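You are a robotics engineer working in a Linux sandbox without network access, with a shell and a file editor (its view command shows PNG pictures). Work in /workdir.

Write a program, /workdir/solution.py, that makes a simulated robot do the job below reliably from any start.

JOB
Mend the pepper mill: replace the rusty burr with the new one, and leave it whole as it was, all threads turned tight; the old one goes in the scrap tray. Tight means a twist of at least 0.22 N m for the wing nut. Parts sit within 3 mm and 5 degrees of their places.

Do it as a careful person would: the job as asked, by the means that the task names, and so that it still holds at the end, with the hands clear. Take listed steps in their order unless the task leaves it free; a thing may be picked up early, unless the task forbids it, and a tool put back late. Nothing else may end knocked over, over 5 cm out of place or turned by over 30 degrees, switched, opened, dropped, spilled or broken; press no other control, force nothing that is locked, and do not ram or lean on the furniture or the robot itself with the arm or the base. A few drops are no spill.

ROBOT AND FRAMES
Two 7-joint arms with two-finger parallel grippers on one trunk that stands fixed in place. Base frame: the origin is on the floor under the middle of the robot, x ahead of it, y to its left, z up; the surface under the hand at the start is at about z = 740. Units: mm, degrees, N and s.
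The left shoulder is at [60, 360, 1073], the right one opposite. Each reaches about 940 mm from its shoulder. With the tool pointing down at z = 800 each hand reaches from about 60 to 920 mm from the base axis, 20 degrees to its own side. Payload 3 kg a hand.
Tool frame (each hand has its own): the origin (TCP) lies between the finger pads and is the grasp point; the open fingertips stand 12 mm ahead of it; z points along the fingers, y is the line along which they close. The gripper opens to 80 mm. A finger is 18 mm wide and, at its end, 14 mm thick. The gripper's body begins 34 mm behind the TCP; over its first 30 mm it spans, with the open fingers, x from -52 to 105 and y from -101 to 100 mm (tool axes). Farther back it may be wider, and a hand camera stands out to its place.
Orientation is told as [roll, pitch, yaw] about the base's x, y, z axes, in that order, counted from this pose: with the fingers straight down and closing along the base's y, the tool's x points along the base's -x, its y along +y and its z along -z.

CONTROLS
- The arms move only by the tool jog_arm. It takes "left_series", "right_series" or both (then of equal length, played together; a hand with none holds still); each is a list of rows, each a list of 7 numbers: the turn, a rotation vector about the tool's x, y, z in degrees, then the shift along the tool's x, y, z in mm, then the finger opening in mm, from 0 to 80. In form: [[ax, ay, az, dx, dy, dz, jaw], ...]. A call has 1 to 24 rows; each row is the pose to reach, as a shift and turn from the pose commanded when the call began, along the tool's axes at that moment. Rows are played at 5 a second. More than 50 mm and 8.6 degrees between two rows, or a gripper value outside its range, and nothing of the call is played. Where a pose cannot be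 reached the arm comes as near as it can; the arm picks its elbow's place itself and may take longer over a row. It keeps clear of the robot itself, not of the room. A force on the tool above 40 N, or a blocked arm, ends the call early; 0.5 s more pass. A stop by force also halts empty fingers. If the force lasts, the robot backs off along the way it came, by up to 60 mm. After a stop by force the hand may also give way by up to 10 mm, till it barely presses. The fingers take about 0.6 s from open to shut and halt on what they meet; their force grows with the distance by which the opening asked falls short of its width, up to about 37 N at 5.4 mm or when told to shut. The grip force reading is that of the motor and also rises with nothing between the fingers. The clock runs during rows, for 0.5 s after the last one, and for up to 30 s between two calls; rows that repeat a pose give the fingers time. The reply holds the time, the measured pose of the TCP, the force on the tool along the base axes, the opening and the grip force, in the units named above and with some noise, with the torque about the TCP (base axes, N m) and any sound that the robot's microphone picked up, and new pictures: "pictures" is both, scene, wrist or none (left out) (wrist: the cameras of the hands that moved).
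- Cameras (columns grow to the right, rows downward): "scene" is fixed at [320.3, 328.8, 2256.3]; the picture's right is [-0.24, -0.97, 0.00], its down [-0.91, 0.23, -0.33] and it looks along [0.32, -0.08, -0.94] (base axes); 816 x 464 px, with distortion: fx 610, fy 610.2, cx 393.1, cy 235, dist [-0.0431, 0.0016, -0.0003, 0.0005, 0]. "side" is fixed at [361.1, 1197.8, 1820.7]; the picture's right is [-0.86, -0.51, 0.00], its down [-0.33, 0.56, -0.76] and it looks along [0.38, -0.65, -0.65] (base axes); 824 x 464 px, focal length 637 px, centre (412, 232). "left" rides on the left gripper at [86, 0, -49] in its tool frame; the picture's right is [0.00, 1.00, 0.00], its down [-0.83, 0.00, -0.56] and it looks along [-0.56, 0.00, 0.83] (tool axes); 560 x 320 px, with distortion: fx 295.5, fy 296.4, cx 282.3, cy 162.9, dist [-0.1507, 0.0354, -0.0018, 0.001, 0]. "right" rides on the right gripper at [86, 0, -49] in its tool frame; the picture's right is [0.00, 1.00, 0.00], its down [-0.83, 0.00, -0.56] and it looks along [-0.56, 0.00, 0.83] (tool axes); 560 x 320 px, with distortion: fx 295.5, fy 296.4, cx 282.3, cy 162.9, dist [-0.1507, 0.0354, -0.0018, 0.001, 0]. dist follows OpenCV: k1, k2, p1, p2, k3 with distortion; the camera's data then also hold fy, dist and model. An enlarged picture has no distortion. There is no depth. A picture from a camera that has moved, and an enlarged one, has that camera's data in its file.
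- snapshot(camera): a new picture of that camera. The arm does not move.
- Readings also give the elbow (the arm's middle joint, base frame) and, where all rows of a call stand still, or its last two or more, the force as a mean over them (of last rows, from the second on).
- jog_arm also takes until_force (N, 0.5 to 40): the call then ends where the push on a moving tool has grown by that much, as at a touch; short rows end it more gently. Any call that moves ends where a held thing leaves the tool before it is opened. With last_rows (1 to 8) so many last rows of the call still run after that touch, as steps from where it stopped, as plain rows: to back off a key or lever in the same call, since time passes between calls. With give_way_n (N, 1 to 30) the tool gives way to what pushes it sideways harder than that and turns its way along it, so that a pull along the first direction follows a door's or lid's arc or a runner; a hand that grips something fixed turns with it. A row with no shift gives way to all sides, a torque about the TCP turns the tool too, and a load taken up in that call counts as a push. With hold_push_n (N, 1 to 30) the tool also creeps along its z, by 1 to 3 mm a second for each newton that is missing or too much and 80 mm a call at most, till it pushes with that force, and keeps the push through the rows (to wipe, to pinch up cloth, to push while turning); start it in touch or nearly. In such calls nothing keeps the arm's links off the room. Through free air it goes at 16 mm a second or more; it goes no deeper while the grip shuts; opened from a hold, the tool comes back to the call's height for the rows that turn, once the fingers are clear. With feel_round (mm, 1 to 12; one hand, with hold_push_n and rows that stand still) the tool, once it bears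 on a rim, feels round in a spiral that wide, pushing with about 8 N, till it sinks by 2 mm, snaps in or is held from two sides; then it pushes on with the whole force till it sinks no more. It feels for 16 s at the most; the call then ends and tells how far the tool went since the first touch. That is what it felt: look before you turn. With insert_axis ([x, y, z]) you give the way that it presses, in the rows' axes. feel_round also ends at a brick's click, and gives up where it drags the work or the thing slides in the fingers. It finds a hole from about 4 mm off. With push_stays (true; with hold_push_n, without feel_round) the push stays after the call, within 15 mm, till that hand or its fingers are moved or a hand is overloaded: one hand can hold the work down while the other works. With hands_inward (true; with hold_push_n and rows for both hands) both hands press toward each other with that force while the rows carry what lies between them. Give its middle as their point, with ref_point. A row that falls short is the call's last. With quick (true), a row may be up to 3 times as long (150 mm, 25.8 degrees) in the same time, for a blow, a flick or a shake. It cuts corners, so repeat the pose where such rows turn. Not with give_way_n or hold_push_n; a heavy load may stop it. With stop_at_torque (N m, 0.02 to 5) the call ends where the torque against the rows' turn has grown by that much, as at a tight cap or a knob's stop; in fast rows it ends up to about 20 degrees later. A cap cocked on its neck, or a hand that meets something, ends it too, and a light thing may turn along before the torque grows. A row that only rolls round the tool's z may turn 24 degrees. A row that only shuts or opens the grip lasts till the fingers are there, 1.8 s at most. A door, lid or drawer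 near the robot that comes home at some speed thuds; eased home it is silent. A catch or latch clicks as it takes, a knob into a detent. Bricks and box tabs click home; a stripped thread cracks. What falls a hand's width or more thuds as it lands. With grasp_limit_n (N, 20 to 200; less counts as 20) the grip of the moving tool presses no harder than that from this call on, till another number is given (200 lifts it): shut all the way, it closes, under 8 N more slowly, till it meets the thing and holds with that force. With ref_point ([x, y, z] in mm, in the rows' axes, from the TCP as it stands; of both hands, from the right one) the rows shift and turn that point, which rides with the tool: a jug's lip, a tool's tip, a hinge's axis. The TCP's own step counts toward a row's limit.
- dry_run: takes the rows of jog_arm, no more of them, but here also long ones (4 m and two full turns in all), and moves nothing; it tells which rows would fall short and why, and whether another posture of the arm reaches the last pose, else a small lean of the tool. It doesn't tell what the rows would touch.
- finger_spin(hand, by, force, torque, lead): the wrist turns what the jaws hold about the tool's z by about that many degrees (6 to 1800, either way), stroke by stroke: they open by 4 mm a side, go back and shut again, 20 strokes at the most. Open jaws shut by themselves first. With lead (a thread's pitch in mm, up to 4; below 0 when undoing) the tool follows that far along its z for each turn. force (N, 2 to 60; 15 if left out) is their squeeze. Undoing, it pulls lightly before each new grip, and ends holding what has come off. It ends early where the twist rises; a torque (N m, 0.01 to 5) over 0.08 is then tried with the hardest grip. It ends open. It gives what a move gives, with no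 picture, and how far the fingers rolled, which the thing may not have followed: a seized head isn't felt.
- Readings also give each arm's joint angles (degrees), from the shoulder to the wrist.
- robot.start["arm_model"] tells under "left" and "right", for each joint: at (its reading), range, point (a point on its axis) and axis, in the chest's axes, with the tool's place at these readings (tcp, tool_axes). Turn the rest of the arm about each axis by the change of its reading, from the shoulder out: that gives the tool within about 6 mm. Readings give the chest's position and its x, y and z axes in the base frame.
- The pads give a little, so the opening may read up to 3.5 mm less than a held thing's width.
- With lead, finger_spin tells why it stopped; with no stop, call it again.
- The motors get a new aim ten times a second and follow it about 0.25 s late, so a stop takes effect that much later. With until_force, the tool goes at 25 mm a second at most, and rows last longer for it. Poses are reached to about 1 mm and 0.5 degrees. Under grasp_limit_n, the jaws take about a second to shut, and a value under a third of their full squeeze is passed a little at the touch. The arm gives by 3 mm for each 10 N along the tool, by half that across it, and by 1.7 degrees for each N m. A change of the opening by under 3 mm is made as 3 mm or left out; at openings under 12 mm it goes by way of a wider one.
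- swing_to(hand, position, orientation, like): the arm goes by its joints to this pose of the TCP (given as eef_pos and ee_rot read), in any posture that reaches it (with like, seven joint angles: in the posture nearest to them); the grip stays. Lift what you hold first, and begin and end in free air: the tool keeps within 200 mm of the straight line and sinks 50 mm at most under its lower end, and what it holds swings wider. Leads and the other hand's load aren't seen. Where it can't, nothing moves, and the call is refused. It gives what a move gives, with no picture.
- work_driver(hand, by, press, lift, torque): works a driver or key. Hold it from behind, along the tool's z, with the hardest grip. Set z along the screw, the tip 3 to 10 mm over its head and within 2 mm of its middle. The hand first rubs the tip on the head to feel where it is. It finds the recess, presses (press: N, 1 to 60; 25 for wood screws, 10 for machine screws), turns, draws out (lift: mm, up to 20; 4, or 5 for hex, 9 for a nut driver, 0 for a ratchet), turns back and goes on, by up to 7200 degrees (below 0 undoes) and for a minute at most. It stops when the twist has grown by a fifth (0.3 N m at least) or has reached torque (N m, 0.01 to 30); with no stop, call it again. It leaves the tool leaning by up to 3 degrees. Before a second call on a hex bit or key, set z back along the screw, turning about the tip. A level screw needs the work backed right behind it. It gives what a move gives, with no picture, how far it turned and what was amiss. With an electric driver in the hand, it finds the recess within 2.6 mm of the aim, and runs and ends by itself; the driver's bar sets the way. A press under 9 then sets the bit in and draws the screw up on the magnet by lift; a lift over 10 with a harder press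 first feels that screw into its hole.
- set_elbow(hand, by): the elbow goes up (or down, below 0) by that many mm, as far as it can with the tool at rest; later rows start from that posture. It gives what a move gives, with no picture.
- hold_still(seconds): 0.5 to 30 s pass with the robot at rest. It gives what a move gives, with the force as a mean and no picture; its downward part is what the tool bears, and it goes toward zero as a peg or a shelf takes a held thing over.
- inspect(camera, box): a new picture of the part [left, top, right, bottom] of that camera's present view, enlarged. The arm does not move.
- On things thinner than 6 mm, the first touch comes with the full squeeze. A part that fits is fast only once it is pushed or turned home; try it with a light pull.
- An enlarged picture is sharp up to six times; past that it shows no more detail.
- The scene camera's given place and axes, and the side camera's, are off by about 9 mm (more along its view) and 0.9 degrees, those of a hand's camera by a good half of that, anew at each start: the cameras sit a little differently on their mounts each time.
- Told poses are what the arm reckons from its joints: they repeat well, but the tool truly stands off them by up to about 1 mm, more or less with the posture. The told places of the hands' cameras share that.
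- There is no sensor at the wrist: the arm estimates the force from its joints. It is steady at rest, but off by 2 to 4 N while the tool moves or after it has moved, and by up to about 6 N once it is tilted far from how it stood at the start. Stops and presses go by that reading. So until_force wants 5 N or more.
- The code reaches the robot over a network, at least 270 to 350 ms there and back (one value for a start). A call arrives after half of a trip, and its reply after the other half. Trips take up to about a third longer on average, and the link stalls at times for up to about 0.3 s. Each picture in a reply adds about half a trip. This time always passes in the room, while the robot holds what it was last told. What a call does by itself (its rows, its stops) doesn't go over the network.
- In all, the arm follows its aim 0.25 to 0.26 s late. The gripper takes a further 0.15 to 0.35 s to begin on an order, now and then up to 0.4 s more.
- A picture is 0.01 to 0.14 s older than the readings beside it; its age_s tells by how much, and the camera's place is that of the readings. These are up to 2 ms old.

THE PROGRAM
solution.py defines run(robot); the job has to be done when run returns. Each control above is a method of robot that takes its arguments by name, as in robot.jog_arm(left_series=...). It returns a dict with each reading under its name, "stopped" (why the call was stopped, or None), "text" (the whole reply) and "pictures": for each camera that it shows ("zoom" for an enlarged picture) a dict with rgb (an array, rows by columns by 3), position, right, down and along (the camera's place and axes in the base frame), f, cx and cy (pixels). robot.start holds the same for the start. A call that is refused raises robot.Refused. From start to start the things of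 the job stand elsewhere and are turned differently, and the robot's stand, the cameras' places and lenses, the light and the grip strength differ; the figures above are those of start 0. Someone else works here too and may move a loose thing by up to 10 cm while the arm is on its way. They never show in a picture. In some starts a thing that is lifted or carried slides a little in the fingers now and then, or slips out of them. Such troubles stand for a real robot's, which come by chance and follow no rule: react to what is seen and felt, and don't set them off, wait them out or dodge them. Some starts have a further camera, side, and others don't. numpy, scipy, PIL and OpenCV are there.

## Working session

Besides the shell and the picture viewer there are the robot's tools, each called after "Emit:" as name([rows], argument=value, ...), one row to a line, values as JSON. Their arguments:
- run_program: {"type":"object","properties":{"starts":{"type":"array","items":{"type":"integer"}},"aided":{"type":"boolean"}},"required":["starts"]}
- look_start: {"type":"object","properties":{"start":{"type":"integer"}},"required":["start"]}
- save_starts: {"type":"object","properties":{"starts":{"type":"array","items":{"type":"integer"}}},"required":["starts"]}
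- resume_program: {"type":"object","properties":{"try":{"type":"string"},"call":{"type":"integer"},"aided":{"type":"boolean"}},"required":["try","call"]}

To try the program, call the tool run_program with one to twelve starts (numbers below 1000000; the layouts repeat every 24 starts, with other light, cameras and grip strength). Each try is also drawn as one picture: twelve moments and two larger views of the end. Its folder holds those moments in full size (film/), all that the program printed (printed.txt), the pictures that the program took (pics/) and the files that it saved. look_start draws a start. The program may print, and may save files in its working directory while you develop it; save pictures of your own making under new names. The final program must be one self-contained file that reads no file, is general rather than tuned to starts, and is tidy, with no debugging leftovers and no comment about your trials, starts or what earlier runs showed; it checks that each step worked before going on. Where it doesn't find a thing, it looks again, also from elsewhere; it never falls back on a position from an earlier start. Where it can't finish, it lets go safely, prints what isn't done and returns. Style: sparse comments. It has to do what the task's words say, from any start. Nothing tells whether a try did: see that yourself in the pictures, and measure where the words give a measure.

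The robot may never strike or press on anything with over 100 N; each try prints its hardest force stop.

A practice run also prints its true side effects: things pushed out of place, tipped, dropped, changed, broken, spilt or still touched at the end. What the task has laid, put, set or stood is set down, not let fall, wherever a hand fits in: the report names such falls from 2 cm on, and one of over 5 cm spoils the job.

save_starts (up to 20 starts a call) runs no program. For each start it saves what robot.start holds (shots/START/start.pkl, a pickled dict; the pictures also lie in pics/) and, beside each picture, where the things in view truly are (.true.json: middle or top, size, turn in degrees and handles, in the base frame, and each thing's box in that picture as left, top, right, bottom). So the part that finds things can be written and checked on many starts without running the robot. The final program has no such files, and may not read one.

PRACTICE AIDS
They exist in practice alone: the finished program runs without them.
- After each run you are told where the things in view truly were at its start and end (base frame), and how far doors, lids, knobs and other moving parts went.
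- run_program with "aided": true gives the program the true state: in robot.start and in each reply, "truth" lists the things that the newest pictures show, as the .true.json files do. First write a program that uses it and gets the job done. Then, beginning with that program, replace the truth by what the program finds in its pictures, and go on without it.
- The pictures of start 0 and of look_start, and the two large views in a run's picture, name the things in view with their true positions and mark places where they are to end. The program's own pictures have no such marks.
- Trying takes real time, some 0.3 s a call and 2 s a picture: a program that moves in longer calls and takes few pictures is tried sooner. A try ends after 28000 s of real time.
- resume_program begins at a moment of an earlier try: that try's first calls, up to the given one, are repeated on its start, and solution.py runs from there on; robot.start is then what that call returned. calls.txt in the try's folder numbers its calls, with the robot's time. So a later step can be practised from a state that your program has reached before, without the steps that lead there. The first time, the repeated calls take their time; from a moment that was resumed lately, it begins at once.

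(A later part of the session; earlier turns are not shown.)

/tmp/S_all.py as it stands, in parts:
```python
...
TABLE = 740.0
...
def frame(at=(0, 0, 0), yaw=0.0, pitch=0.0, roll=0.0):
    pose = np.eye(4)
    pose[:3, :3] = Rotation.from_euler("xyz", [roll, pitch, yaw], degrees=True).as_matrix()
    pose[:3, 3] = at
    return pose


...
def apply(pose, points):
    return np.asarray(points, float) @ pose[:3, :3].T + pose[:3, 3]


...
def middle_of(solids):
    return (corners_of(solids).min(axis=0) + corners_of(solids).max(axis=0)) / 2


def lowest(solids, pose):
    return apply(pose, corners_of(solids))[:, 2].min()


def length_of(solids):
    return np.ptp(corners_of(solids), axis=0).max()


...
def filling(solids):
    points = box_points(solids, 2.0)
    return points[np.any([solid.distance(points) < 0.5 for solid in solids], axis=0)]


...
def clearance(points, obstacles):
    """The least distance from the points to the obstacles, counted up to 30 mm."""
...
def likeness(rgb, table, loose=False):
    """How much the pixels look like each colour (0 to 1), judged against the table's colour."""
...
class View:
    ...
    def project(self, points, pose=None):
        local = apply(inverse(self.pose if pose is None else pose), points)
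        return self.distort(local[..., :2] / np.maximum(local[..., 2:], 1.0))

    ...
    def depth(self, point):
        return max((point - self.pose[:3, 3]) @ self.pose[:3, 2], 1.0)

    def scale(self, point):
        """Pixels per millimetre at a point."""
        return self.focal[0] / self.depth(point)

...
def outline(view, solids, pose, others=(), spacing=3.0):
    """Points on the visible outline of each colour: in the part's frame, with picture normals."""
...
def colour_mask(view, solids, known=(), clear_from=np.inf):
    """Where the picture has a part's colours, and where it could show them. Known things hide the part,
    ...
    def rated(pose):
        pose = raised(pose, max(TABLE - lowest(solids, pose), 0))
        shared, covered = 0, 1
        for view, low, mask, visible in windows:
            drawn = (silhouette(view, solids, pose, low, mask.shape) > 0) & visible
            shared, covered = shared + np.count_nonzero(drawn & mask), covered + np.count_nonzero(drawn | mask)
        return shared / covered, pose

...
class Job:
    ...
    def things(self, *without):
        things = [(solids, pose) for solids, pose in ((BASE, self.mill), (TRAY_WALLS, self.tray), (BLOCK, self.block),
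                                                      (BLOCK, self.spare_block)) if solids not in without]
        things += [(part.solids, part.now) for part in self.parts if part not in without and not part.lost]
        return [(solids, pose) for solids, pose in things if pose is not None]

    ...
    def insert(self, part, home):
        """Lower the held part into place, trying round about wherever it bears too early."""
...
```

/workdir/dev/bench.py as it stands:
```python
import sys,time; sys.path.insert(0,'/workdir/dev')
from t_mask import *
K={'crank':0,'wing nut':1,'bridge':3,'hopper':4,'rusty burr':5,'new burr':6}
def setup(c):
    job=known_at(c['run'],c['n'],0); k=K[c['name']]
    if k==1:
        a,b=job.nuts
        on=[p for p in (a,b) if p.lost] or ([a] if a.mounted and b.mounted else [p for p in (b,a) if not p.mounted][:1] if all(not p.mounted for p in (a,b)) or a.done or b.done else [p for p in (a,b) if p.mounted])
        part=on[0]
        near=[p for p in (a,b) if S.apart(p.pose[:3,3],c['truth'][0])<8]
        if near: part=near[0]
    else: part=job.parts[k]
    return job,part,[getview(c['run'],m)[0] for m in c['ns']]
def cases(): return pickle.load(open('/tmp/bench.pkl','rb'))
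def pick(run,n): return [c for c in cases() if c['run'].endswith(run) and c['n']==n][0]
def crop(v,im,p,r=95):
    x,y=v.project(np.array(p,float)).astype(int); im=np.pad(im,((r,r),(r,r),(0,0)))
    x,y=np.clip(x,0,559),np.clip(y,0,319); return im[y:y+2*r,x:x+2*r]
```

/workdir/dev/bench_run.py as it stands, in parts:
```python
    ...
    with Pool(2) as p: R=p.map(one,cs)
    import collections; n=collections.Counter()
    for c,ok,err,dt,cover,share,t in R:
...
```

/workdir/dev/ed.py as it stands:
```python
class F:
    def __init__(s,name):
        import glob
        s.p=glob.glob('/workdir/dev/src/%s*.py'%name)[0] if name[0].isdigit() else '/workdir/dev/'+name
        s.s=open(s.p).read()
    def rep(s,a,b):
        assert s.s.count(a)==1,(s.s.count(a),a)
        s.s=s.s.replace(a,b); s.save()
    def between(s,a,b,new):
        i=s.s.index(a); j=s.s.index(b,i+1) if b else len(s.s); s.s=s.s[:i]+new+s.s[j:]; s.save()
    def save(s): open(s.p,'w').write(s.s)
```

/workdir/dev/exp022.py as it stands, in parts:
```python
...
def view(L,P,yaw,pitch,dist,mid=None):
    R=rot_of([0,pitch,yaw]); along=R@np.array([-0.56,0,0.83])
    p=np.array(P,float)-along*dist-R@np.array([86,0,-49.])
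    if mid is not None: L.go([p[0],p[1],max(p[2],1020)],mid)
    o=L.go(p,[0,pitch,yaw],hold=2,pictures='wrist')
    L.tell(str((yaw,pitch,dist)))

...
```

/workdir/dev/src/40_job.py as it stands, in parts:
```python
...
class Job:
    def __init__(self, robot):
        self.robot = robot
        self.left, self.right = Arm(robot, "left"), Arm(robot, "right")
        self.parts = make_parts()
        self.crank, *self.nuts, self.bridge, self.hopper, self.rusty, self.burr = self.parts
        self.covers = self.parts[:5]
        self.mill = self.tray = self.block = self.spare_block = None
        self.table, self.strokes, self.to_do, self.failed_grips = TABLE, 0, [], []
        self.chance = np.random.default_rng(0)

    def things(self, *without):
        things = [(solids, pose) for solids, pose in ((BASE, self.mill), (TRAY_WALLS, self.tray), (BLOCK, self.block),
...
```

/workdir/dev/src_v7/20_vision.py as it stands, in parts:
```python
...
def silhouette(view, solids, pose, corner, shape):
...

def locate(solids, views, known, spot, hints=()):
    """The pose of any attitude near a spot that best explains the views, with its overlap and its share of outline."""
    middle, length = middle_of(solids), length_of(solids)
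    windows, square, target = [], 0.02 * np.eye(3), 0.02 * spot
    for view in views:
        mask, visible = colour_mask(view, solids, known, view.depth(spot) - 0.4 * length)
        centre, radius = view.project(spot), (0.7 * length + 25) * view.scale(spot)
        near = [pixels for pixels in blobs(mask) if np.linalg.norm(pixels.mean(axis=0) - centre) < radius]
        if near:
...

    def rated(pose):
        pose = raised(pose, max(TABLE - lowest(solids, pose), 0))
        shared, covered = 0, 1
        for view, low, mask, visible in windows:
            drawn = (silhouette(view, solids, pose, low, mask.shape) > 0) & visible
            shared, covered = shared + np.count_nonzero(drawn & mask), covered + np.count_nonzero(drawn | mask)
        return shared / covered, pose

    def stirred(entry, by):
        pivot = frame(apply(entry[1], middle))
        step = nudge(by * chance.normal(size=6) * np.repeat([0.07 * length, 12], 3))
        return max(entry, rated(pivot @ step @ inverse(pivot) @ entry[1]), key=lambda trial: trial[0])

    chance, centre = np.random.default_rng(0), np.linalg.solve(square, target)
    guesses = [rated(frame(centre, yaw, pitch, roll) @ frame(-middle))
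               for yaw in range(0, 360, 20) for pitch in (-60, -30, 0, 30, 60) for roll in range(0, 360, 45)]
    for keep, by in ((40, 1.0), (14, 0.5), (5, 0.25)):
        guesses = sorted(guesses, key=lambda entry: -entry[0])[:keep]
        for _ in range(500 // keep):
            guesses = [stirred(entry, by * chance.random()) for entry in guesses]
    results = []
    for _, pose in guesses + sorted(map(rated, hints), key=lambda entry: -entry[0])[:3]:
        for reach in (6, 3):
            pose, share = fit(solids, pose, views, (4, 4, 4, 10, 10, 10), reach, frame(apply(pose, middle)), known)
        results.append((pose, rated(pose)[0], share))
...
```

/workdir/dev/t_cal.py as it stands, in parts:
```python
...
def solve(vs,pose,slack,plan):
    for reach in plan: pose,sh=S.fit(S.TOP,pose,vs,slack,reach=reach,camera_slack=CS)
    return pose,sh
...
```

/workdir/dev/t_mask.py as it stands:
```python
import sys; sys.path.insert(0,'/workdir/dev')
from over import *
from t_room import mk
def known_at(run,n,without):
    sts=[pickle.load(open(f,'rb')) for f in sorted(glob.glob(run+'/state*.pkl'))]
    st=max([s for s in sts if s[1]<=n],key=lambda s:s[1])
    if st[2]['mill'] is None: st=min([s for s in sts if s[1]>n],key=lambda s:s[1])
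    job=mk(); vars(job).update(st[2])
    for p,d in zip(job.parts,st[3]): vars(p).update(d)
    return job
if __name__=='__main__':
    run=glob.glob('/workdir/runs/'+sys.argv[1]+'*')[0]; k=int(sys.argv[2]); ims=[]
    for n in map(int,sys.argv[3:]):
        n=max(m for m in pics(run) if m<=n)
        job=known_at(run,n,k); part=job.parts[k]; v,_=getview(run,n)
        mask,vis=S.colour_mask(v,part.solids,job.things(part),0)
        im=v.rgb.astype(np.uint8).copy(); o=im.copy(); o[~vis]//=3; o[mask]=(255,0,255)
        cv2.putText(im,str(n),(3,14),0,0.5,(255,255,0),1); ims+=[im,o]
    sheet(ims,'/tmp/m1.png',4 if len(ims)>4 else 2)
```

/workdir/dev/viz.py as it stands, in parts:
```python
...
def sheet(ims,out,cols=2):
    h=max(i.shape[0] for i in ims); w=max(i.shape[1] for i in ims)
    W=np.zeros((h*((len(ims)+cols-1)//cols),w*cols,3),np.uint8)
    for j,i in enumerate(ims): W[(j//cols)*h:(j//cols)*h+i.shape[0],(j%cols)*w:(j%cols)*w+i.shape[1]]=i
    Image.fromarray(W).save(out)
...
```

```bash
cd /workdir; cat dev/viz.py | head -40; cat dev/t_room.py | head -30; cat dev/build.py
```

```text
import json,numpy as np,cv2
from PIL import Image
def load(path):
    path=path.replace('.png','')
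    d=json.load(open(path+'.json')); d['rgb']=np.array(Image.open(path+'.png').convert('RGB')); return d
def draw(S,view,items,k=2,others=()):
    im=cv2.resize(view.rgb.astype(np.uint8),None,fx=k,fy=k,interpolation=cv2.INTER_CUBIC)
    for solids,pose in items:
        pts,n,c=S.outline(view,solids,pose,others)
        if not len(pts): continue
        px=view.project(S.apply(pose,pts)); off,f=S.edges(view,px,n,c,3.0)
        for p,o,ff in zip(px,off,f):
            q=((p+0.5)*k-0.5)*16
            cv2.circle(im,(int(q[0]),int(q[1])),14,(0,255,255) if ff and abs(o)<1.5 else (255,0,255),-1,cv2.LINE_AA,4)
    return im
def sheet(ims,out,cols=2):
    h=max(i.shape[0] for i in ims); w=max(i.shape[1] for i in ims)
    W=np.zeros((h*((len(ims)+cols-1)//cols),w*cols,3),np.uint8)
    for j,i in enumerate(ims): W[(j//cols)*h:(j//cols)*h+i.shape[0],(j%cols)*w:(j%cols)*w+i.shape[1]]=i
    Image.fromarray(W).save(out)
def lib():
    import types,glob
    S=types.ModuleType('S')
    src=''.join(open(f).read() for f in sorted(glob.glob('/workdir/dev/src/*.py')))
    open('/tmp/S_all.py','w').write(src)
    exec(compile(src,'/tmp/S_all.py','exec'),S.__dict__); return S
import sys,pickle,time; sys.path.insert(0,'/workdir/dev')
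from viz import *; S=lib()
import numpy as np
S.note=lambda *a:None
class R:
    start=pickle.load(open('/workdir/shots/0/start.pkl','rb'))
    class Refused(Exception): pass
def mk(bx=716,by=-80):
    job=S.Job(R())
    job.mill=S.frame((800,120,740),-90); job.tray=S.frame((820,-195,740),0); job.block=S.frame((bx,by,740),10)
    places = ((0, 171), (-60, 142), (60, 142), (0, 132), (0, 68), (0, 53), (0, 53))
    for part,(x,z) in zip(job.parts,places):
        part.home=job.mill@S.frame((x,0,z)); part.pose=part.home
    job.crank.home=job.crank.pose=S.frame(job.crank.home[:3,3],-30)
    job.burr.pose=S.raised(job.block,5)
    return job
def show(job,part,pose=None,grips=None):
    arm=job.owner(part); t=time.time()
    p,g,room=job.best_grip(arm,part,part.pose if pose is None else pose,grips or part.grips)
    tool=p@g
    print('%-11s room %6.1f tool'%(part.name,room),tool[:3,3].round(1),arm.angles(tool).round(0),np.round(arm.posture(tool)),'%.2fs'%(time.time()-t))
    return p,g
if __name__=='__main__':
    job=mk()
    park={0:(700,570),1:(640,470),2:(640,390),3:(630,250),4:(780,340)}
    for i,part in enumerate(job.parts[:5]):
        if part in job.nuts:
            for yaw in range(0,180,30):
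                part.pose=S.frame(part.home[:3,3],yaw); show(job,part,grips=[S.raised(part.grips[0],2.7)]); show(job,part)
        p,g=show(job,part)
"""build.py [final | RUN STEP] [+file.py ...]  (+file: appended dev code)"""
import sys,glob,pickle,re
extra=[a[1:] for a in sys.argv[1:] if a[0]=='+']; args=[a for a in sys.argv[1:] if a[0]!='+']
src=''.join(open(f).read() for f in sorted(glob.glob('/workdir/dev/src/*.py')))
if args==['final']:
    src=''.join(l for l in src.splitlines(True) if '#DEV' not in l)
else:
    state=None
    if len(args)==2:
        raw=open(glob.glob('/workdir/runs/%s*/state%02d.pkl'%(args[0],int(args[1])))[0],'rb').read()
        print('resume at call',pickle.loads(raw)[1]); state=raw.hex()
    src+=open('/workdir/dev/devlog.py').read()+'\nRESUME=%r\n'%state
    for f in extra: src+='\n'+open('/workdir/dev/'+f).read()
compile(src,'solution.py','exec')
open('/workdir/solution.py','w').write(src); print(len(src.splitlines()),'lines')
```

```bash
cd /workdir; python - <<'E'
import sys; sys.path.insert(0,'dev')
from ed import F
f=F('viz.py')
f.rep("""def lib():
    import types,glob
""","""_S=[]
def lib():
    if not _S: _S.append(_lib())
    return _S[0]
def _lib():
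    import types,glob
""")
E
export OMP_NUM_THREADS=1 OPENBLAS_NUM_THREADS=1; time python dev/bench_run.py "new burr"
```

```text
OK    new burr 035_start10 309 err 1.2 dtilt 0 cover 0.49 share 0.61 (was 0.44 0.62) 3.5s
OK    new burr 035_start10 338 err 0.8 dtilt 1 cover 0.57 share 0.85 (was 0.53 0.84) 3.5s
OK    new burr 035_start2 234 err 2.3 dtilt 0 cover 0.22 share 0.70 (was 0.15 0.70) 4.0s
OK    new burr 035_start2 242 err 2.9 dtilt 0 cover 0.23 share 0.73 (was 0.15 0.73) 3.9s
OK    new burr 035_start2 248 err 2.3 dtilt 1 cover 0.25 share 0.72 (was 0.16 0.72) 4.1s
MISS  new burr 035_start2 256 err 20.6 dtilt 159 cover 0.21 share 0.28 (was 0.21 0.19) 3.6s
MISS  new burr 035_start2 271 err 7.6 dtilt 176 cover 0.18 share 0.27 (was 0.16 0.27) 3.4s
OK    new burr 037_start12 219 err 1.1 dtilt 1 cover 0.50 share 0.72 (was 0.50 0.72) 3.5s
OK    new burr 037_start12 246 err 0.2 dtilt 1 cover 0.62 share 0.86 (was 0.62 0.86) 3.6s
OK    new burr 037_start3 220 err 1.3 dtilt 1 cover 0.31 share 0.30 (was 0.31 0.30) 4.1s
OK    new burr 037_start3 228 err 1.5 dtilt 1 cover 0.34 share 0.33 (was 0.34 0.33) 4.1s
MISS  new burr 037_start3 275 err 42.8 dtilt 35 cover 0.25 share 0.27 (was 0.25 0.27) 3.6s
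OK    new burr 037_start3 304 err 1.8 dtilt 1 cover 0.36 share 0.38 (was 0.36 0.38) 3.9s
OK    new burr 037_start3 310 err 1.5 dtilt 0 cover 0.33 share 0.37 (was 0.33 0.37) 3.3s
OK    new burr 037_start3 434 err 1.6 dtilt 1 cover 0.33 share 0.30 (was 0.33 0.30) 3.9s
MISS  new burr 040_start3 221 err 69.9 dtilt 103 cover 0.14 share 0.33 (was 0.14 0.33) 3.7s
MISS  new burr 040_start3 229 err 60.6 dtilt 81 cover 0.14 share 0.27 (was 0.14 0.27) 3.8s
OK    new burr 040_start3 244 err 1.2 dtilt 0 cover 0.28 share 0.55 (was 0.28 0.55) 2.9s
MISS  new burr 054_start7 225 err 34.2 dtilt 29 cover 0.09 share 0.27 (was 0.09 0.27) 3.5s
MISS  new burr 054_start7 233 err 38.2 dtilt 28 cover 0.09 share 0.26 (was 0.09 0.26) 3.5s
MISS  new burr 054_start7 261 err 26.7 dtilt 15 cover 0.09 share 0.24 (was 0.09 0.24) 3.4s
MISS  new burr 054_start7 279 err 60.5 dtilt 59 cover 0.17 share 0.24 (was 0.17 0.24) 2.9s
MISS  new burr 054_start7 294 err 97.5 dtilt 30 cover 0.16 share 0.22 (was 0.16 0.22) 2.9s
FALSE new burr 054_start7 317 err 39.7 dtilt 34 cover 0.17 share 0.53 (was 0.17 0.53) 2.9s
[(('new burr', 'FALSE'), 1), (('new burr', 'MISS'), 10), (('new burr', 'OK'), 13), (('new burr', 'none'), 32)] time 3.4
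none max [(np.float64(0.14), np.float64(0.33)), (np.float64(0.07), np.float64(0.41)), (np.float64(0.21), np.float64(0.28)), (np.float64(0.21), np.float64(0.29)), (np.float64(0.08), np.float64(0.44)), (np.float64(0.25), np.float64(0.27))]
real	1m38.423s
user	3m12.125s
sys	0m0.915s
```

```bash
cd /workdir; cat > /tmp/v2.py <<'E'
import sys; sys.path.insert(0,'/workdir/dev')
from bench import *
rows=[]
for run,n in (('054_start7',225),('040_start3',221),('035_start2',234),('037_start3',220),('035_start10',309),('037_start12',219)):
    c=pick(run,n); job,part,views=setup(c); ims=[]
    for v in views:
        mask,vis=S.colour_mask(v,part.solids,job.things(part),v.depth(c['spot'])-0.4*136)
        L=np.log(v.rgb.mean(2)+20)
        sd=np.sqrt(np.maximum(cv2.blur(L*L,(5,5))-cv2.blur(L,(5,5))**2,0))
        rough=sd>float(sys.argv[1])
        m2=cv2.morphologyEx((mask&rough).astype(np.uint8),cv2.MORPH_CLOSE,np.ones((3,3),np.uint8))
        m2=cv2.morphologyEx(m2,cv2.MORPH_OPEN,cv2.getStructuringElement(cv2.MORPH_ELLIPSE,(5,5)))>0
        im=v.rgb.astype(np.uint8).copy(); o=im.copy(); o[~vis]//=3; o[mask]=(0,90,255); o[m2]=(255,0,255)
        ims+=[crop(v,im,c['truth'][0],115),crop(v,o,c['truth'][0],115)]
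    rows+=ims
sheet(rows,'/tmp/m1.png',6)
E
python /tmp/v2.py 0.06
```

```text
(no output)
```

View /tmp/m1.png

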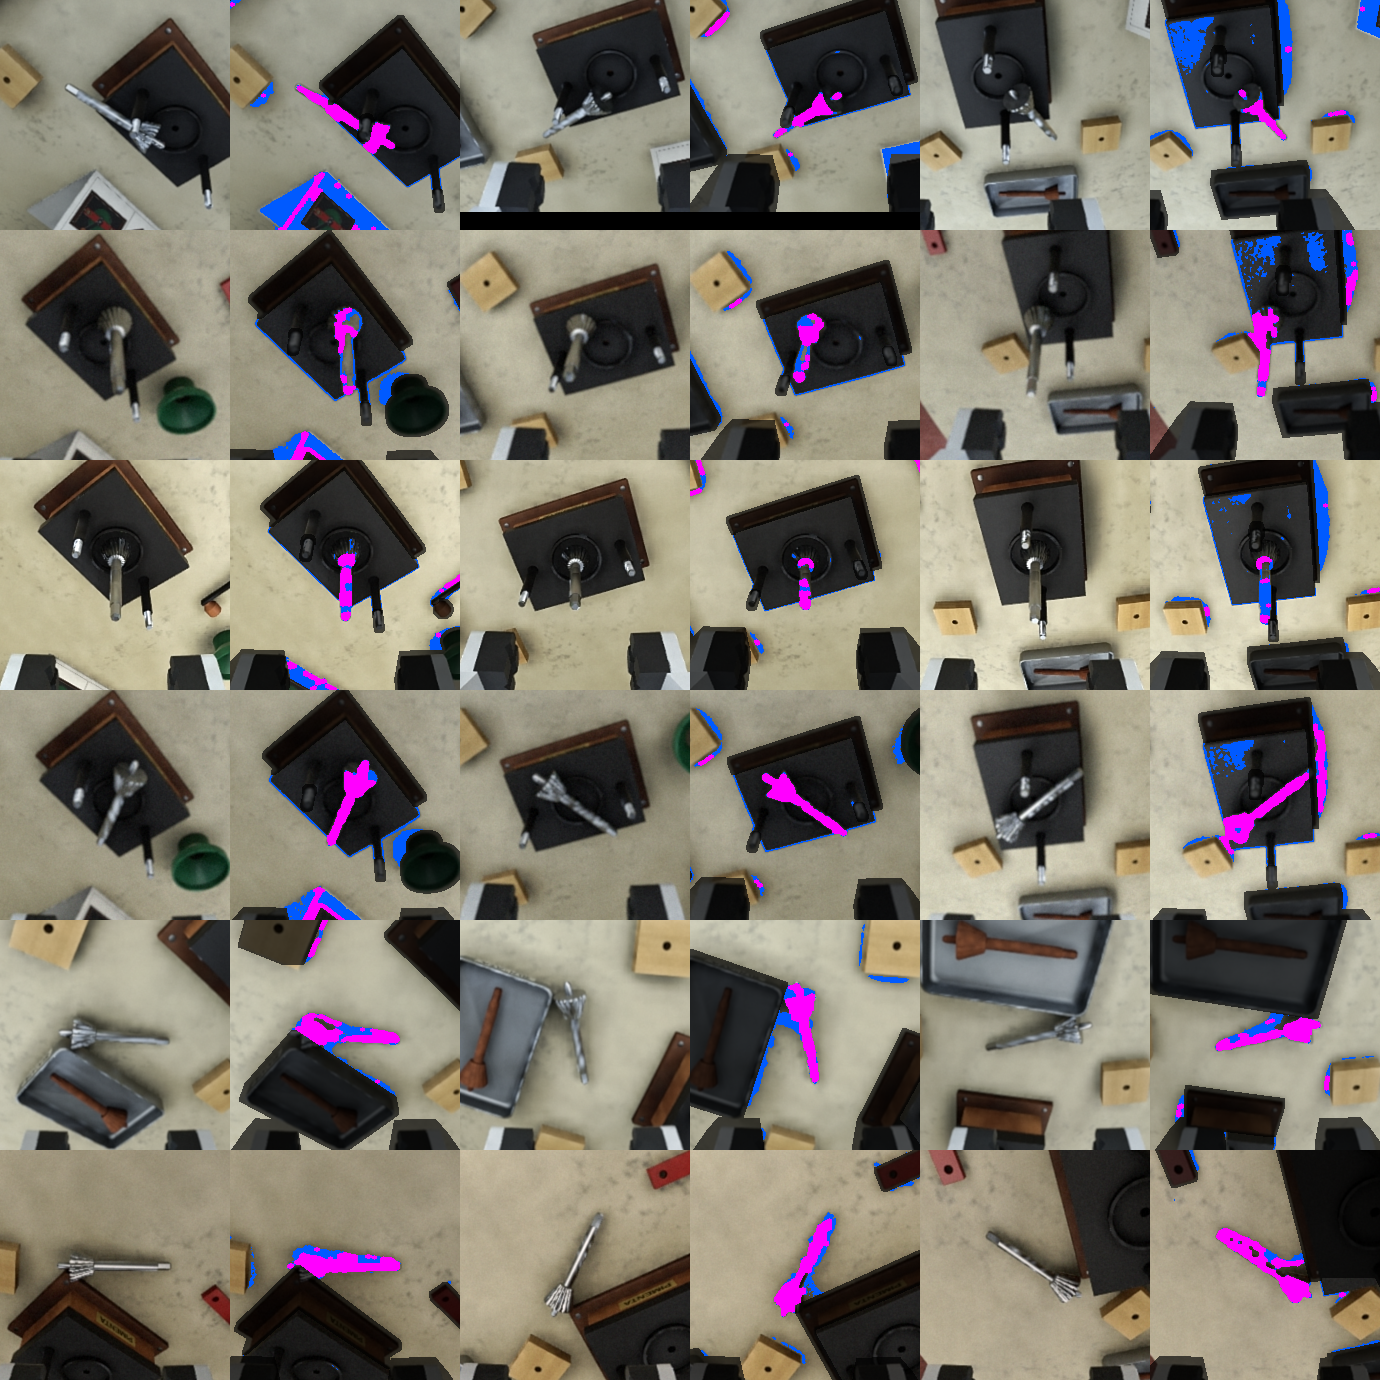

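```bash
cd /workdir; cp -r dev/src dev/src_v8; python - <<'E'
import sys; sys.path.insert(0,'dev')
from ed import F
f=F('20')
f.rep("""    like = likeness(rgb / shade[..., None], view.table)
""","""    like = likeness(rgb / shade[..., None], view.table)
    # Paper and shadows are as grey as steel, but not as mottled.
    tone = np.log(view.rgb.mean(axis=2) + 20)
    mottled = cv2.blur(tone * tone, (7, 7)) - cv2.blur(tone, (7, 7)) ** 2 > 0.005
    like["steel"] = cv2.morphologyEx(like["steel"] * mottled, cv2.MORPH_OPEN, np.ones((3, 3), np.uint8))
""")
E
export OMP_NUM_THREADS=1 OPENBLAS_NUM_THREADS=1; time python dev/bench_run.py "new burr"
```

```text
OK    new burr 035_start10 309 err 1.2 dtilt 1 cover 0.54 share 0.62 (was 0.44 0.62) 3.4s
OK    new burr 035_start10 338 err 0.8 dtilt 1 cover 0.64 share 0.85 (was 0.53 0.84) 3.4s
OK    new burr 035_start2 234 err 2.5 dtilt 0 cover 0.23 share 0.73 (was 0.15 0.70) 3.8s
OK    new burr 035_start2 242 err 2.9 dtilt 0 cover 0.27 share 0.73 (was 0.15 0.73) 3.9s
OK    new burr 035_start2 248 err 2.3 dtilt 1 cover 0.25 share 0.72 (was 0.16 0.72) 4.0s
MISS  new burr 035_start2 256 err 30.1 dtilt 131 cover 0.18 share 0.31 (was 0.21 0.19) 3.3s
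FALSE new burr 035_start2 271 err 21.3 dtilt 5 cover 0.24 share 0.43 (was 0.16 0.27) 3.5s
OK    new burr 037_start12 219 err 1.0 dtilt 1 cover 0.57 share 0.72 (was 0.50 0.72) 3.6s
OK    new burr 037_start12 246 err 0.4 dtilt 1 cover 0.74 share 0.87 (was 0.62 0.86) 3.5s
OK    new burr 037_start3 220 err 1.3 dtilt 2 cover 0.45 share 0.29 (was 0.31 0.30) 3.8s
OK    new burr 037_start3 228 err 1.5 dtilt 1 cover 0.49 share 0.35 (was 0.34 0.33) 3.8s
MISS  new burr 037_start3 275 err 11.5 dtilt 5 cover 0.38 share 0.19 (was 0.25 0.27) 3.4s
OK    new burr 037_start3 304 err 1.8 dtilt 1 cover 0.51 share 0.38 (was 0.36 0.38) 3.8s
OK    new burr 037_start3 310 err 1.5 dtilt 0 cover 0.49 share 0.38 (was 0.33 0.37) 3.3s
OK    new burr 037_start3 434 err 1.5 dtilt 1 cover 0.48 share 0.30 (was 0.33 0.30) 3.8s
MISS  new burr 040_start3 221 err 53.2 dtilt 99 cover 0.18 share 0.28 (was 0.14 0.33) 3.8s
OK    new burr 040_start3 229 err 2.1 dtilt 1 cover 0.27 share 0.57 (was 0.14 0.27) 3.9s
OK    new burr 040_start3 244 err 2.1 dtilt 0 cover 0.34 share 0.49 (was 0.28 0.55) 3.4s
MISS  new burr 054_start7 225 err 19.6 dtilt 19 cover 0.19 share 0.37 (was 0.09 0.27) 3.8s
FALSE new burr 054_start7 233 err 51.2 dtilt 41 cover 0.14 share 0.50 (was 0.09 0.26) 3.8s
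FALSE new burr 054_start7 247 err 32.0 dtilt 36 cover 0.19 share 0.43 (was 0.16 0.31) 3.3s
FALSE new burr 054_start7 253 err 39.4 dtilt 46 cover 0.13 share 0.56 (was 0.07 0.41) 3.3s
MISS  new burr 054_start7 261 err 28.3 dtilt 34 cover 0.14 share 0.55 (was 0.09 0.24) 3.8s
OK    new burr 054_start7 279 err 2.1 dtilt 1 cover 0.34 share 0.51 (was 0.17 0.24) 3.5s
FALSE new burr 054_start7 294 err 39.4 dtilt 34 cover 0.11 share 0.60 (was 0.16 0.22) 3.4s
OK    new burr 054_start7 317 err 2.3 dtilt 1 cover 0.36 share 0.53 (was 0.17 0.53) 3.5s
[(('new burr', 'FALSE'), 5), (('new burr', 'MISS'), 5), (('new burr', 'OK'), 16), (('new burr', 'none'), 30)] time 3.5
none max [(np.float64(0.08), np.float64(0.37)), (np.float64(0.12), np.float64(0.34)), (np.float64(0.18), np.float64(0.28)), (np.float64(0.18), np.float64(0.31)), (np.float64(0.1), np.float64(0.4)), (np.float64(0.14), np.float64(0.55))]
real	1m41.042s
user	3m16.475s
sys	0m0.709s
```

```bash
cd /workdir; python - <<'E'
import sys; sys.path.insert(0,'dev')
from ed import F
f=F('20')
f.between("def locate(","    def rated(pose):",'''def rough_poses(solids, windows, spot, step):
    """Each attitude of a part, at the place near a spot where the masks of all views agree with it best."""
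    cells = spot + step * (np.moveaxis(np.indices((53, 53, 53)), 0, -1) - 26)
    votes = (cells[..., 2] > TABLE).astype(np.float32)
    for view, low, mask, visible in windows:
        weight = cv2.GaussianBlur(np.where(visible, mask, 0.3), (0, 0), 0.4 * step * view.scale(spot))
        pixels = (view.project(cells) - low).astype(np.float32).reshape(53, -1, 2)
        votes *= 0.1 + cv2.remap(weight, pixels, None, cv2.INTER_LINEAR).reshape(votes.shape)
    middle = middle_of(solids)
    body = np.concatenate([np.random.default_rng(0).choice(filling([solid]), 32 // len(solids)) for solid in solids])
    for attitude in product(range(0, 360, 20), (-60, -30, 0, 30, 60), range(0, 360, 45)):
        turn = frame((0, 0, 0), *attitude) @ frame(-middle)
        shifts = np.clip(np.round(apply(turn, body) / step).astype(int) + 12, 0, 24)
        total = sum(votes[i:i + 29, j:j + 29, k:k + 29] for i, j, k in shifts)
        yield frame(cells[12:41, 12:41, 12:41].reshape(-1, 3)[total.argmax()]) @ turn


def locate(solids, views, known, spot, hints=()):
    """The pose of any attitude near a spot that best explains the views, with its overlap and its share of outline."""
    middle, length = middle_of(solids), length_of(solids)
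    windows, radius = [], 0.7 * length + 25
    for view in views:
        mask, visible = colour_mask(view, solids, known, view.depth(spot) - 0.4 * length)
        centre, half = view.project(spot), 1.3 * radius * view.scale(spot)
        low, high = (np.clip(centre + side * half, 0, view.size).astype(int) for side in (-1, 1))
        window = np.s_[low[1]:high[1], low[0]:high[0]]
        if mask[window].size:
            windows.append((view, low, mask[window], visible[window]))

''')
f.rep("""    chance, centre = np.random.default_rng(0), np.linalg.solve(square, target)
    guesses = [rated(frame(centre, yaw, pitch, roll) @ frame(-middle))
               for yaw in range(0, 360, 20) for pitch in (-60, -30, 0, 30, 60) for roll in range(0, 360, 45)]
""","""    chance = np.random.default_rng(0)
    guesses = [rated(pose) for pose in rough_poses(solids, windows, spot, radius / 16)]
""")
E
export OMP_NUM_THREADS=1 OPENBLAS_NUM_THREADS=1; time python dev/bench_run.py "new burr"
```

```text
OK    new burr 035_start10 309 err 1.3 dtilt 0 cover 0.54 share 0.61 (was 0.44 0.62) 3.8s
OK    new burr 035_start10 338 err 0.8 dtilt 1 cover 0.64 share 0.85 (was 0.53 0.84) 3.8s
OK    new burr 035_start2 234 err 2.3 dtilt 0 cover 0.23 share 0.70 (was 0.15 0.70) 4.3s
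OK    new burr 035_start2 242 err 2.9 dtilt 0 cover 0.27 share 0.73 (was 0.15 0.73) 4.2s
OK    new burr 035_start2 248 err 2.3 dtilt 1 cover 0.25 share 0.72 (was 0.16 0.72) 4.5s
FALSE new burr 035_start2 256 err 11.7 dtilt 11 cover 0.31 share 0.54 (was 0.21 0.19) 3.9s
FALSE new burr 035_start2 263 err 234.3 dtilt 105 cover 0.21 share 0.40 (was 0.11 0.30) 3.5s
OK    new burr 035_start2 271 err 2.5 dtilt 0 cover 0.26 share 0.75 (was 0.16 0.27) 3.7s
OK    new burr 037_start12 219 err 1.1 dtilt 1 cover 0.57 share 0.72 (was 0.50 0.72) 3.9s
OK    new burr 037_start12 246 err 0.2 dtilt 1 cover 0.74 share 0.87 (was 0.62 0.86) 3.7s
OK    new burr 037_start3 220 err 1.3 dtilt 1 cover 0.45 share 0.29 (was 0.31 0.30) 4.3s
OK    new burr 037_start3 228 err 1.5 dtilt 1 cover 0.49 share 0.35 (was 0.34 0.33) 4.5s
OK    new burr 037_start3 275 err 1.3 dtilt 1 cover 0.43 share 0.29 (was 0.25 0.27) 4.0s
OK    new burr 037_start3 304 err 1.8 dtilt 1 cover 0.51 share 0.38 (was 0.36 0.38) 4.4s
OK    new burr 037_start3 310 err 1.5 dtilt 0 cover 0.49 share 0.37 (was 0.33 0.37) 3.8s
FALSE new burr 037_start3 405 err 326.1 dtilt 3 cover 0.21 share 0.40 (was 0.15 0.31) 3.7s
OK    new burr 037_start3 434 err 1.2 dtilt 1 cover 0.48 share 0.29 (was 0.33 0.30) 4.3s
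FALSE new burr 037_start3 620 err 838.5 dtilt 2 cover 0.16 share 0.54 (was 0.05 0.21) 3.7s
OK    new burr 040_start3 221 err 1.7 dtilt 1 cover 0.30 share 0.53 (was 0.14 0.33) 4.4s
OK    new burr 040_start3 229 err 1.9 dtilt 1 cover 0.28 share 0.56 (was 0.14 0.27) 4.5s
OK    new burr 040_start3 244 err 1.4 dtilt 0 cover 0.34 share 0.51 (was 0.28 0.55) 3.8s
OK    new burr 054_start7 225 err 3.1 dtilt 1 cover 0.26 share 0.48 (was 0.09 0.27) 4.3s
OK    new burr 054_start7 233 err 3.2 dtilt 1 cover 0.28 share 0.43 (was 0.09 0.26) 4.3s
FALSE new burr 054_start7 247 err 19.0 dtilt 23 cover 0.22 share 0.40 (was 0.16 0.31) 3.7s
OK    new burr 054_start7 253 err 2.2 dtilt 1 cover 0.21 share 0.59 (was 0.07 0.41) 3.8s
OK    new burr 054_start7 261 err 2.5 dtilt 1 cover 0.27 share 0.47 (was 0.09 0.24) 4.3s
FALSE new burr 054_start7 268 err 27.0 dtilt 27 cover 0.24 share 0.37 (was 0.07 0.23) 3.8s
OK    new burr 054_start7 279 err 2.2 dtilt 1 cover 0.34 share 0.52 (was 0.17 0.24) 3.8s
OK    new burr 054_start7 294 err 2.7 dtilt 1 cover 0.24 share 0.52 (was 0.16 0.22) 3.8s
OK    new burr 054_start7 317 err 2.2 dtilt 1 cover 0.36 share 0.53 (was 0.17 0.53) 3.8s
[(('new burr', 'FALSE'), 6), (('new burr', 'OK'), 24), (('new burr', 'none'), 26)] time 3.9
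none max [(np.float64(0.19), np.float64(0.34)), (np.float64(0.45), np.float64(0.09)), (np.float64(0.32), np.float64(0.24)), (np.float64(0.37), np.float64(0.2)), (np.float64(0.09), np.float64(0.52)), (np.float64(0.44), np.float64(0.23))]
real	1m52.037s
user	3m38.080s
sys	0m1.045s
```

```bash
cd /workdir; sed -n '/^def rough_poses/,$p' dev/src/20_vision.py; cat > /tmp/v3.py <<'E'
import sys; sys.path.insert(0,'/workdir/dev')
from bench import *
from multiprocessing import Pool
S.note=lambda *a:None
def one(a):
    c=pick(*a); job,part,views=setup(c); known=job.things(part)
    pose,cover,share=S.locate(part.solids,views,known,c['spot'])[:3]; ims=[]; fills=[]
    mid=S.apply(pose,(0,0,68))
    for v in views:
        mask,vis=S.colour_mask(v,part.solids,known,v.depth(c['spot'])-0.4*136)
        d=S.silhouette(v,part.solids,pose,(0,0),mask.shape)>0
        fills.append('%.2f/%.2f'%((d&mask).sum()/max((d&vis).sum(),1),(d&vis).sum()/max(d.sum(),1)))
        im=v.rgb.astype(np.uint8).copy(); o=im.copy(); o[~vis]//=3; o[mask]=(255,0,255)
        cs,_=cv2.findContours(d.astype(np.uint8),cv2.RETR_EXTERNAL,cv2.CHAIN_APPROX_NONE); cv2.drawContours(o,cs,-1,(0,255,255),1)
        ims+=[crop(v,im,mid,115),crop(v,o,mid,115)]
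    pts=S.apply(pose,S.filling(part.solids))
    print(a,'mid',mid.round(),'off spot %.0f'%np.linalg.norm(mid-c['spot']),'low %.0f'%S.lowest(part.solids,pose),'clear %.1f'%S.clearance(pts,known),fills,'%.2f %.2f'%(cover,share),flush=True)
    return ims
with Pool(2) as p: R=p.map(one,[('035_start2',256),('035_start2',263),('037_start3',405),('037_start3',620),('054_start7',247),('054_start7',268)])
sheet(sum(R,[]),'/tmp/m1.png',6)
E
export OMP_NUM_THREADS=1 OPENBLAS_NUM_THREADS=1; python /tmp/v3.py
```

```text
def rough_poses(solids, windows, spot, step):
    """Each attitude of a part, at the place near a spot where the masks of all views agree with it best."""
    cells = spot + step * (np.moveaxis(np.indices((53, 53, 53)), 0, -1) - 26)
    votes = (cells[..., 2] > TABLE).astype(np.float32)
    for view, low, mask, visible in windows:
        weight = cv2.GaussianBlur(np.where(visible, mask, 0.3), (0, 0), 0.4 * step * view.scale(spot))
        pixels = (view.project(cells) - low).astype(np.float32).reshape(53, -1, 2)
        votes *= 0.1 + cv2.remap(weight, pixels, None, cv2.INTER_LINEAR).reshape(votes.shape)
    middle = middle_of(solids)
    body = np.concatenate([np.random.default_rng(0).choice(filling([solid]), 32 // len(solids)) for solid in solids])
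    for attitude in product(range(0, 360, 20), (-60, -30, 0, 30, 60), range(0, 360, 45)):
        turn = frame((0, 0, 0), *attitude) @ frame(-middle)
        shifts = np.clip(np.round(apply(turn, body) / step).astype(int) + 12, 0, 24)
        total = sum(votes[i:i + 29, j:j + 29, k:k + 29] for i, j, k in shifts)
        yield frame(cells[12:41, 12:41, 12:41].reshape(-1, 3)[total.argmax()]) @ turn


def locate(solids, views, known, spot, hints=()):
    """The pose of any attitude near a spot that best explains the views, with its overlap and its share of outline."""
    middle, length = middle_of(solids), length_of(solids)
    windows, radius = [], 0.7 * length + 25
    for view in views:
        mask, visible = colour_mask(view, solids, known, view.depth(spot) - 0.4 * length)
        centre, half = view.project(spot), 1.3 * radius * view.scale(spot)
        low, high = (np.clip(centre + side * half, 0, view.size).astype(int) for side in (-1, 1))
        window = np.s_[low[1]:high[1], low[0]:high[0]]
        if mask[window].size:
            windows.append((view, low, mask[window], visible[window]))

    def rated(pose):
        pose = raised(pose, max(TABLE - lowest(solids, pose), 0))
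        shared, covered = 0, 1
        for view, low, mask, visible in windows:
            drawn = (silhouette(view, solids, pose, low, mask.shape) > 0) & visible
            shared, covered = shared + np.count_nonzero(drawn & mask), covered + np.count_nonzero(drawn | mask)
        return shared / covered, pose

    def stirred(entry, by):
        pivot = frame(apply(entry[1], middle))
        step = nudge(by * chance.normal(size=6) * np.repeat([0.07 * length, 12], 3))
        return max(entry, rated(pivot @ step @ inverse(pivot) @ entry[1]), key=lambda trial: trial[0])

    chance = np.random.default_rng(0)
    guesses = [rated(pose) for pose in rough_poses(solids, windows, spot, radius / 16)]
    for keep, by in ((40, 1.0), (14, 0.5), (5, 0.25)):
        guesses = sorted(guesses, key=lambda entry: -entry[0])[:keep]
        for _ in range(500 // keep):
            guesses = [stirred(entry, by * chance.random()) for entry in guesses]
    results = []
    for _, pose in guesses + sorted(map(rated, hints), key=lambda entry: -entry[0])[:3]:
        for reach in (6, 3):
            pose, share = fit(solids, pose, views, (4, 4, 4, 10, 10, 10), reach, frame(apply(pose, middle)), known)
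        results.append((pose, rated(pose)[0], share))
    return max(results, key=lambda result: result[1] + 0.5 * result[2])
('035_start2', 256) mid [797. 112. 853.] off spot 127 low 785 clear -8.0 ['0.43/0.38', '0.49/0.25', '0.47/0.77'] 0.31 0.54
('035_start2', 263) mid [641. 256. 754.] off spot 106 low 732 clear -3.4 ['0.38/0.44', '0.36/0.46', '0.55/0.27'] 0.21 0.40
('037_start3', 620) mid [626. 939. 853.] off spot 190 low 839 clear 30.0 ['0.31/0.26', '0.20/0.33', '0.07/0.56'] 0.16 0.54
('037_start3', 405) mid [ 915. -178.  751.] off spot 51 low 735 clear -2.0 ['0.00/0.32', '0.00/0.21', '0.56/0.60'] 0.21 0.40
('054_start7', 247) mid [849.  68. 806.] off spot 140 low 760 clear -7.9 ['0.76/0.88', '0.38/1.00', '0.31/1.00'] 0.22 0.40
('054_start7', 268) mid [847.  31. 821.] off spot 168 low 772 clear -1.7 ['0.40/0.31', '0.53/0.67', '0.69/0.75'] 0.24 0.37
```

View /tmp/m1.png

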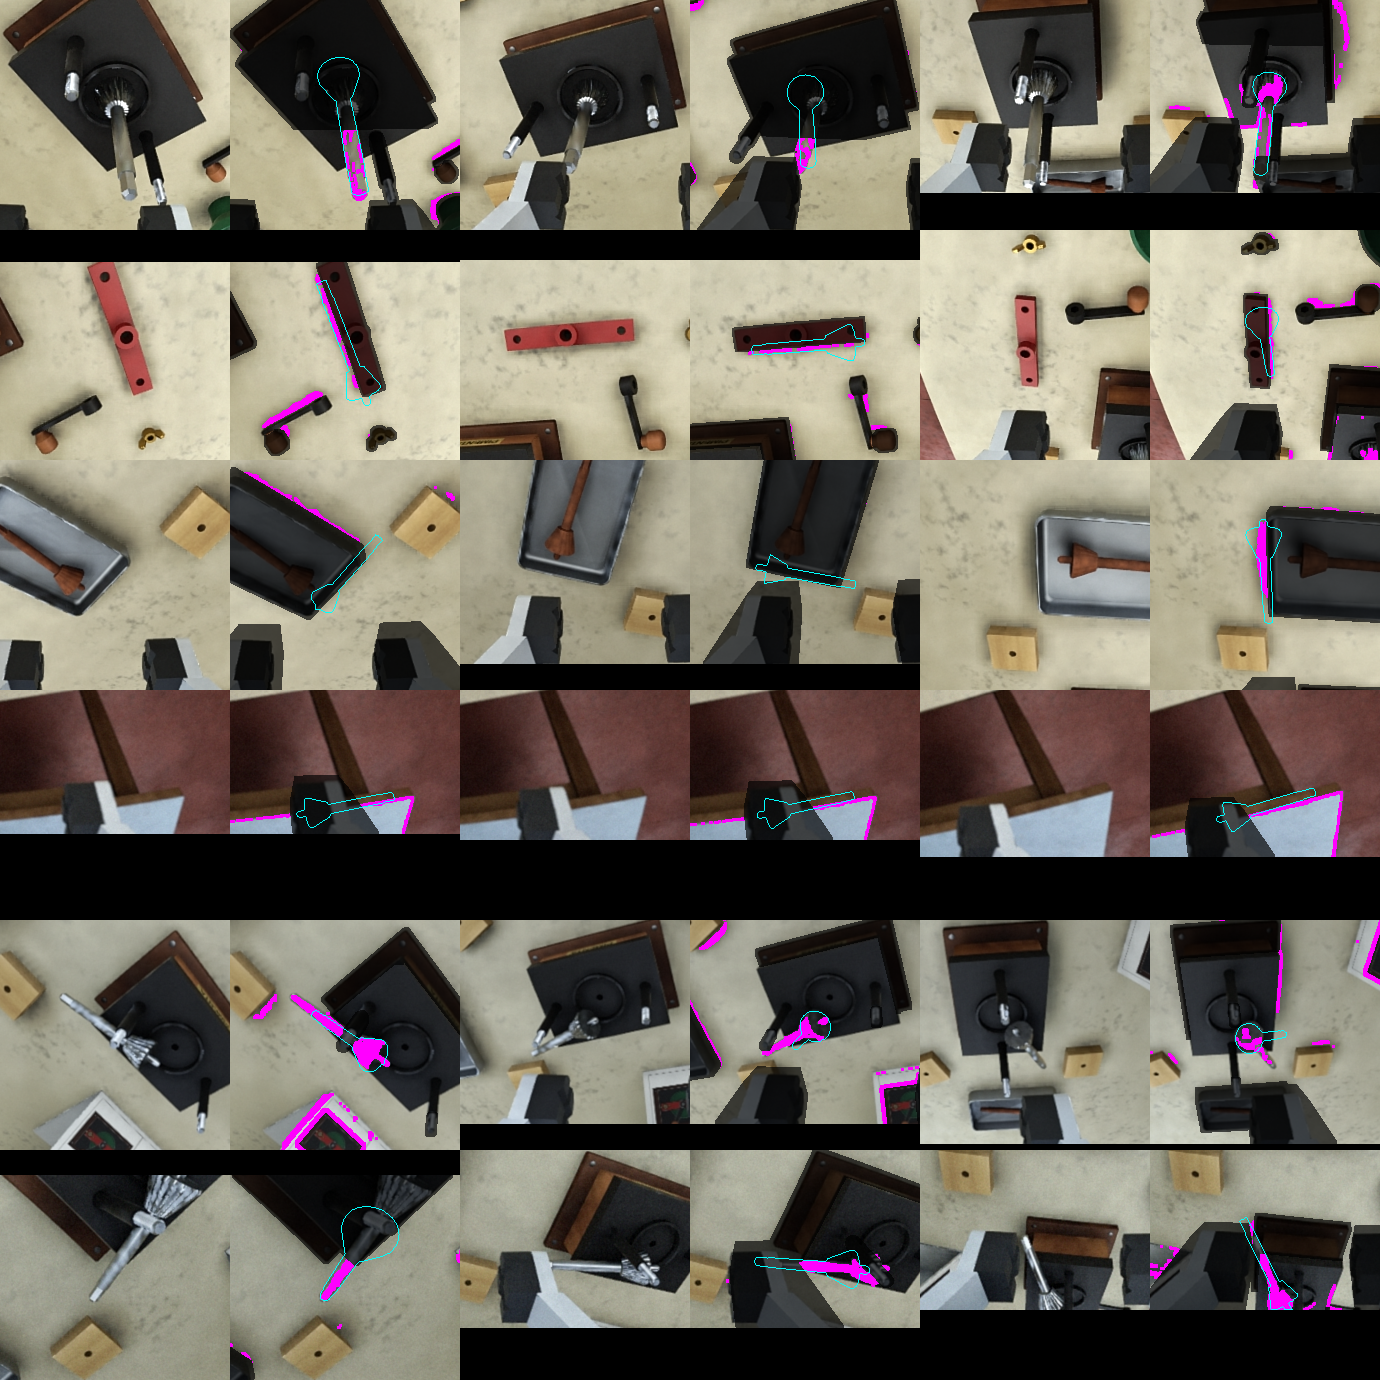

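```bash
cd /workdir; export OMP_NUM_THREADS=1 OPENBLAS_NUM_THREADS=1
sed -i "s|^    import collections; n=collections.Counter()|    pickle.dump(R,open('/tmp/bench_out.pkl','wb'))\n    import collections; n=collections.Counter()|" dev/bench_run.py
time python dev/bench_run.py "crank,bridge,rusty burr" 1; cp /tmp/bench_out.pkl /tmp/bo_a.pkl
```

```text
FALSE rusty burr 035_start0 204 err 67.1 dtilt 60 cover 0.39 share 0.48 (was 0.13 0.30) 3.1s
FALSE bridge 035_start11 298 err 12.8 dtilt 179 cover 0.84 share 0.93 (was 0.85 0.99) 2.3s
FALSE bridge 037_start10 160 err 13.7 dtilt 67 cover 0.44 share 0.39 (was 0.10 0.06) 2.9s
[(('bridge', 'FALSE'), 2), (('bridge', 'OK'), 45), (('crank', 'OK'), 47), (('crank', 'none'), 24), (('rusty burr', 'FALSE'), 1), (('rusty burr', 'OK'), 43)] time 3.0
none max [(np.float64(0.37), np.float64(0.07)), (np.float64(0.39), np.float64(0.07)), (np.float64(0.04), np.float64(0.44)), (np.float64(0.3), np.float64(0.24)), (np.float64(0.14), np.float64(0.41)), (np.float64(0.63), np.float64(0.11))]
real	4m23.842s
user	8m20.459s
sys	0m1.663s
```

```bash
cd /workdir; export OMP_NUM_THREADS=1 OPENBLAS_NUM_THREADS=1; time python dev/bench_run.py "wing nut,hopper" 3; cp /tmp/bench_out.pkl /tmp/bo_b.pkl
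```

```text
FALSE wing nut 033_start6 111 err 8.1 dtilt 94 cover 0.39 share 0.67 (was 0.33 0.00) 2.4s
FALSE wing nut 033_start6 145 err 12.0 dtilt 123 cover 0.32 share 0.40 (was 0.07 0.00) 2.4s
FALSE wing nut 033_start7 319 err 6.3 dtilt 68 cover 0.57 share 0.73 (was 0.52 0.64) 2.5s
FALSE wing nut 035_start5 144 err 2.7 dtilt 31 cover 0.51 share 0.00 (was 0.51 0.00) 2.2s
FALSE wing nut 037_start10 444 err 13.5 dtilt 58 cover 0.37 share 0.29 (was 0.48 0.72) 2.6s
FALSE wing nut 037_start4 137 err 14.8 dtilt 47 cover 0.37 share 0.29 (was 0.01 0.00) 2.7s
MISS  wing nut 042_start63 99 err 6.7 dtilt 34 cover 0.00 share 0.40 (was 0.79 0.97) 3.7s
FALSE wing nut 046_start56 177 err 42.0 dtilt 96 cover 0.45 share 0.93 (was 0.51 0.71) 3.8s
[(('hopper', 'OK'), 29), (('wing nut', 'FALSE'), 7), (('wing nut', 'MISS'), 1), (('wing nut', 'OK'), 150), (('wing nut', 'none'), 9)] time 3.5
none max [(np.float64(0.0), 0.0), (np.float64(0.26), 0.0), (np.float64(0.12), np.float64(0.14)), (np.float64(0.11), np.float64(0.16)), (np.float64(0.18), np.float64(0.19)), (np.float64(0.0), np.float64(0.62))]
real	5m57.616s
user	11m27.348s
sys	0m2.641s
```

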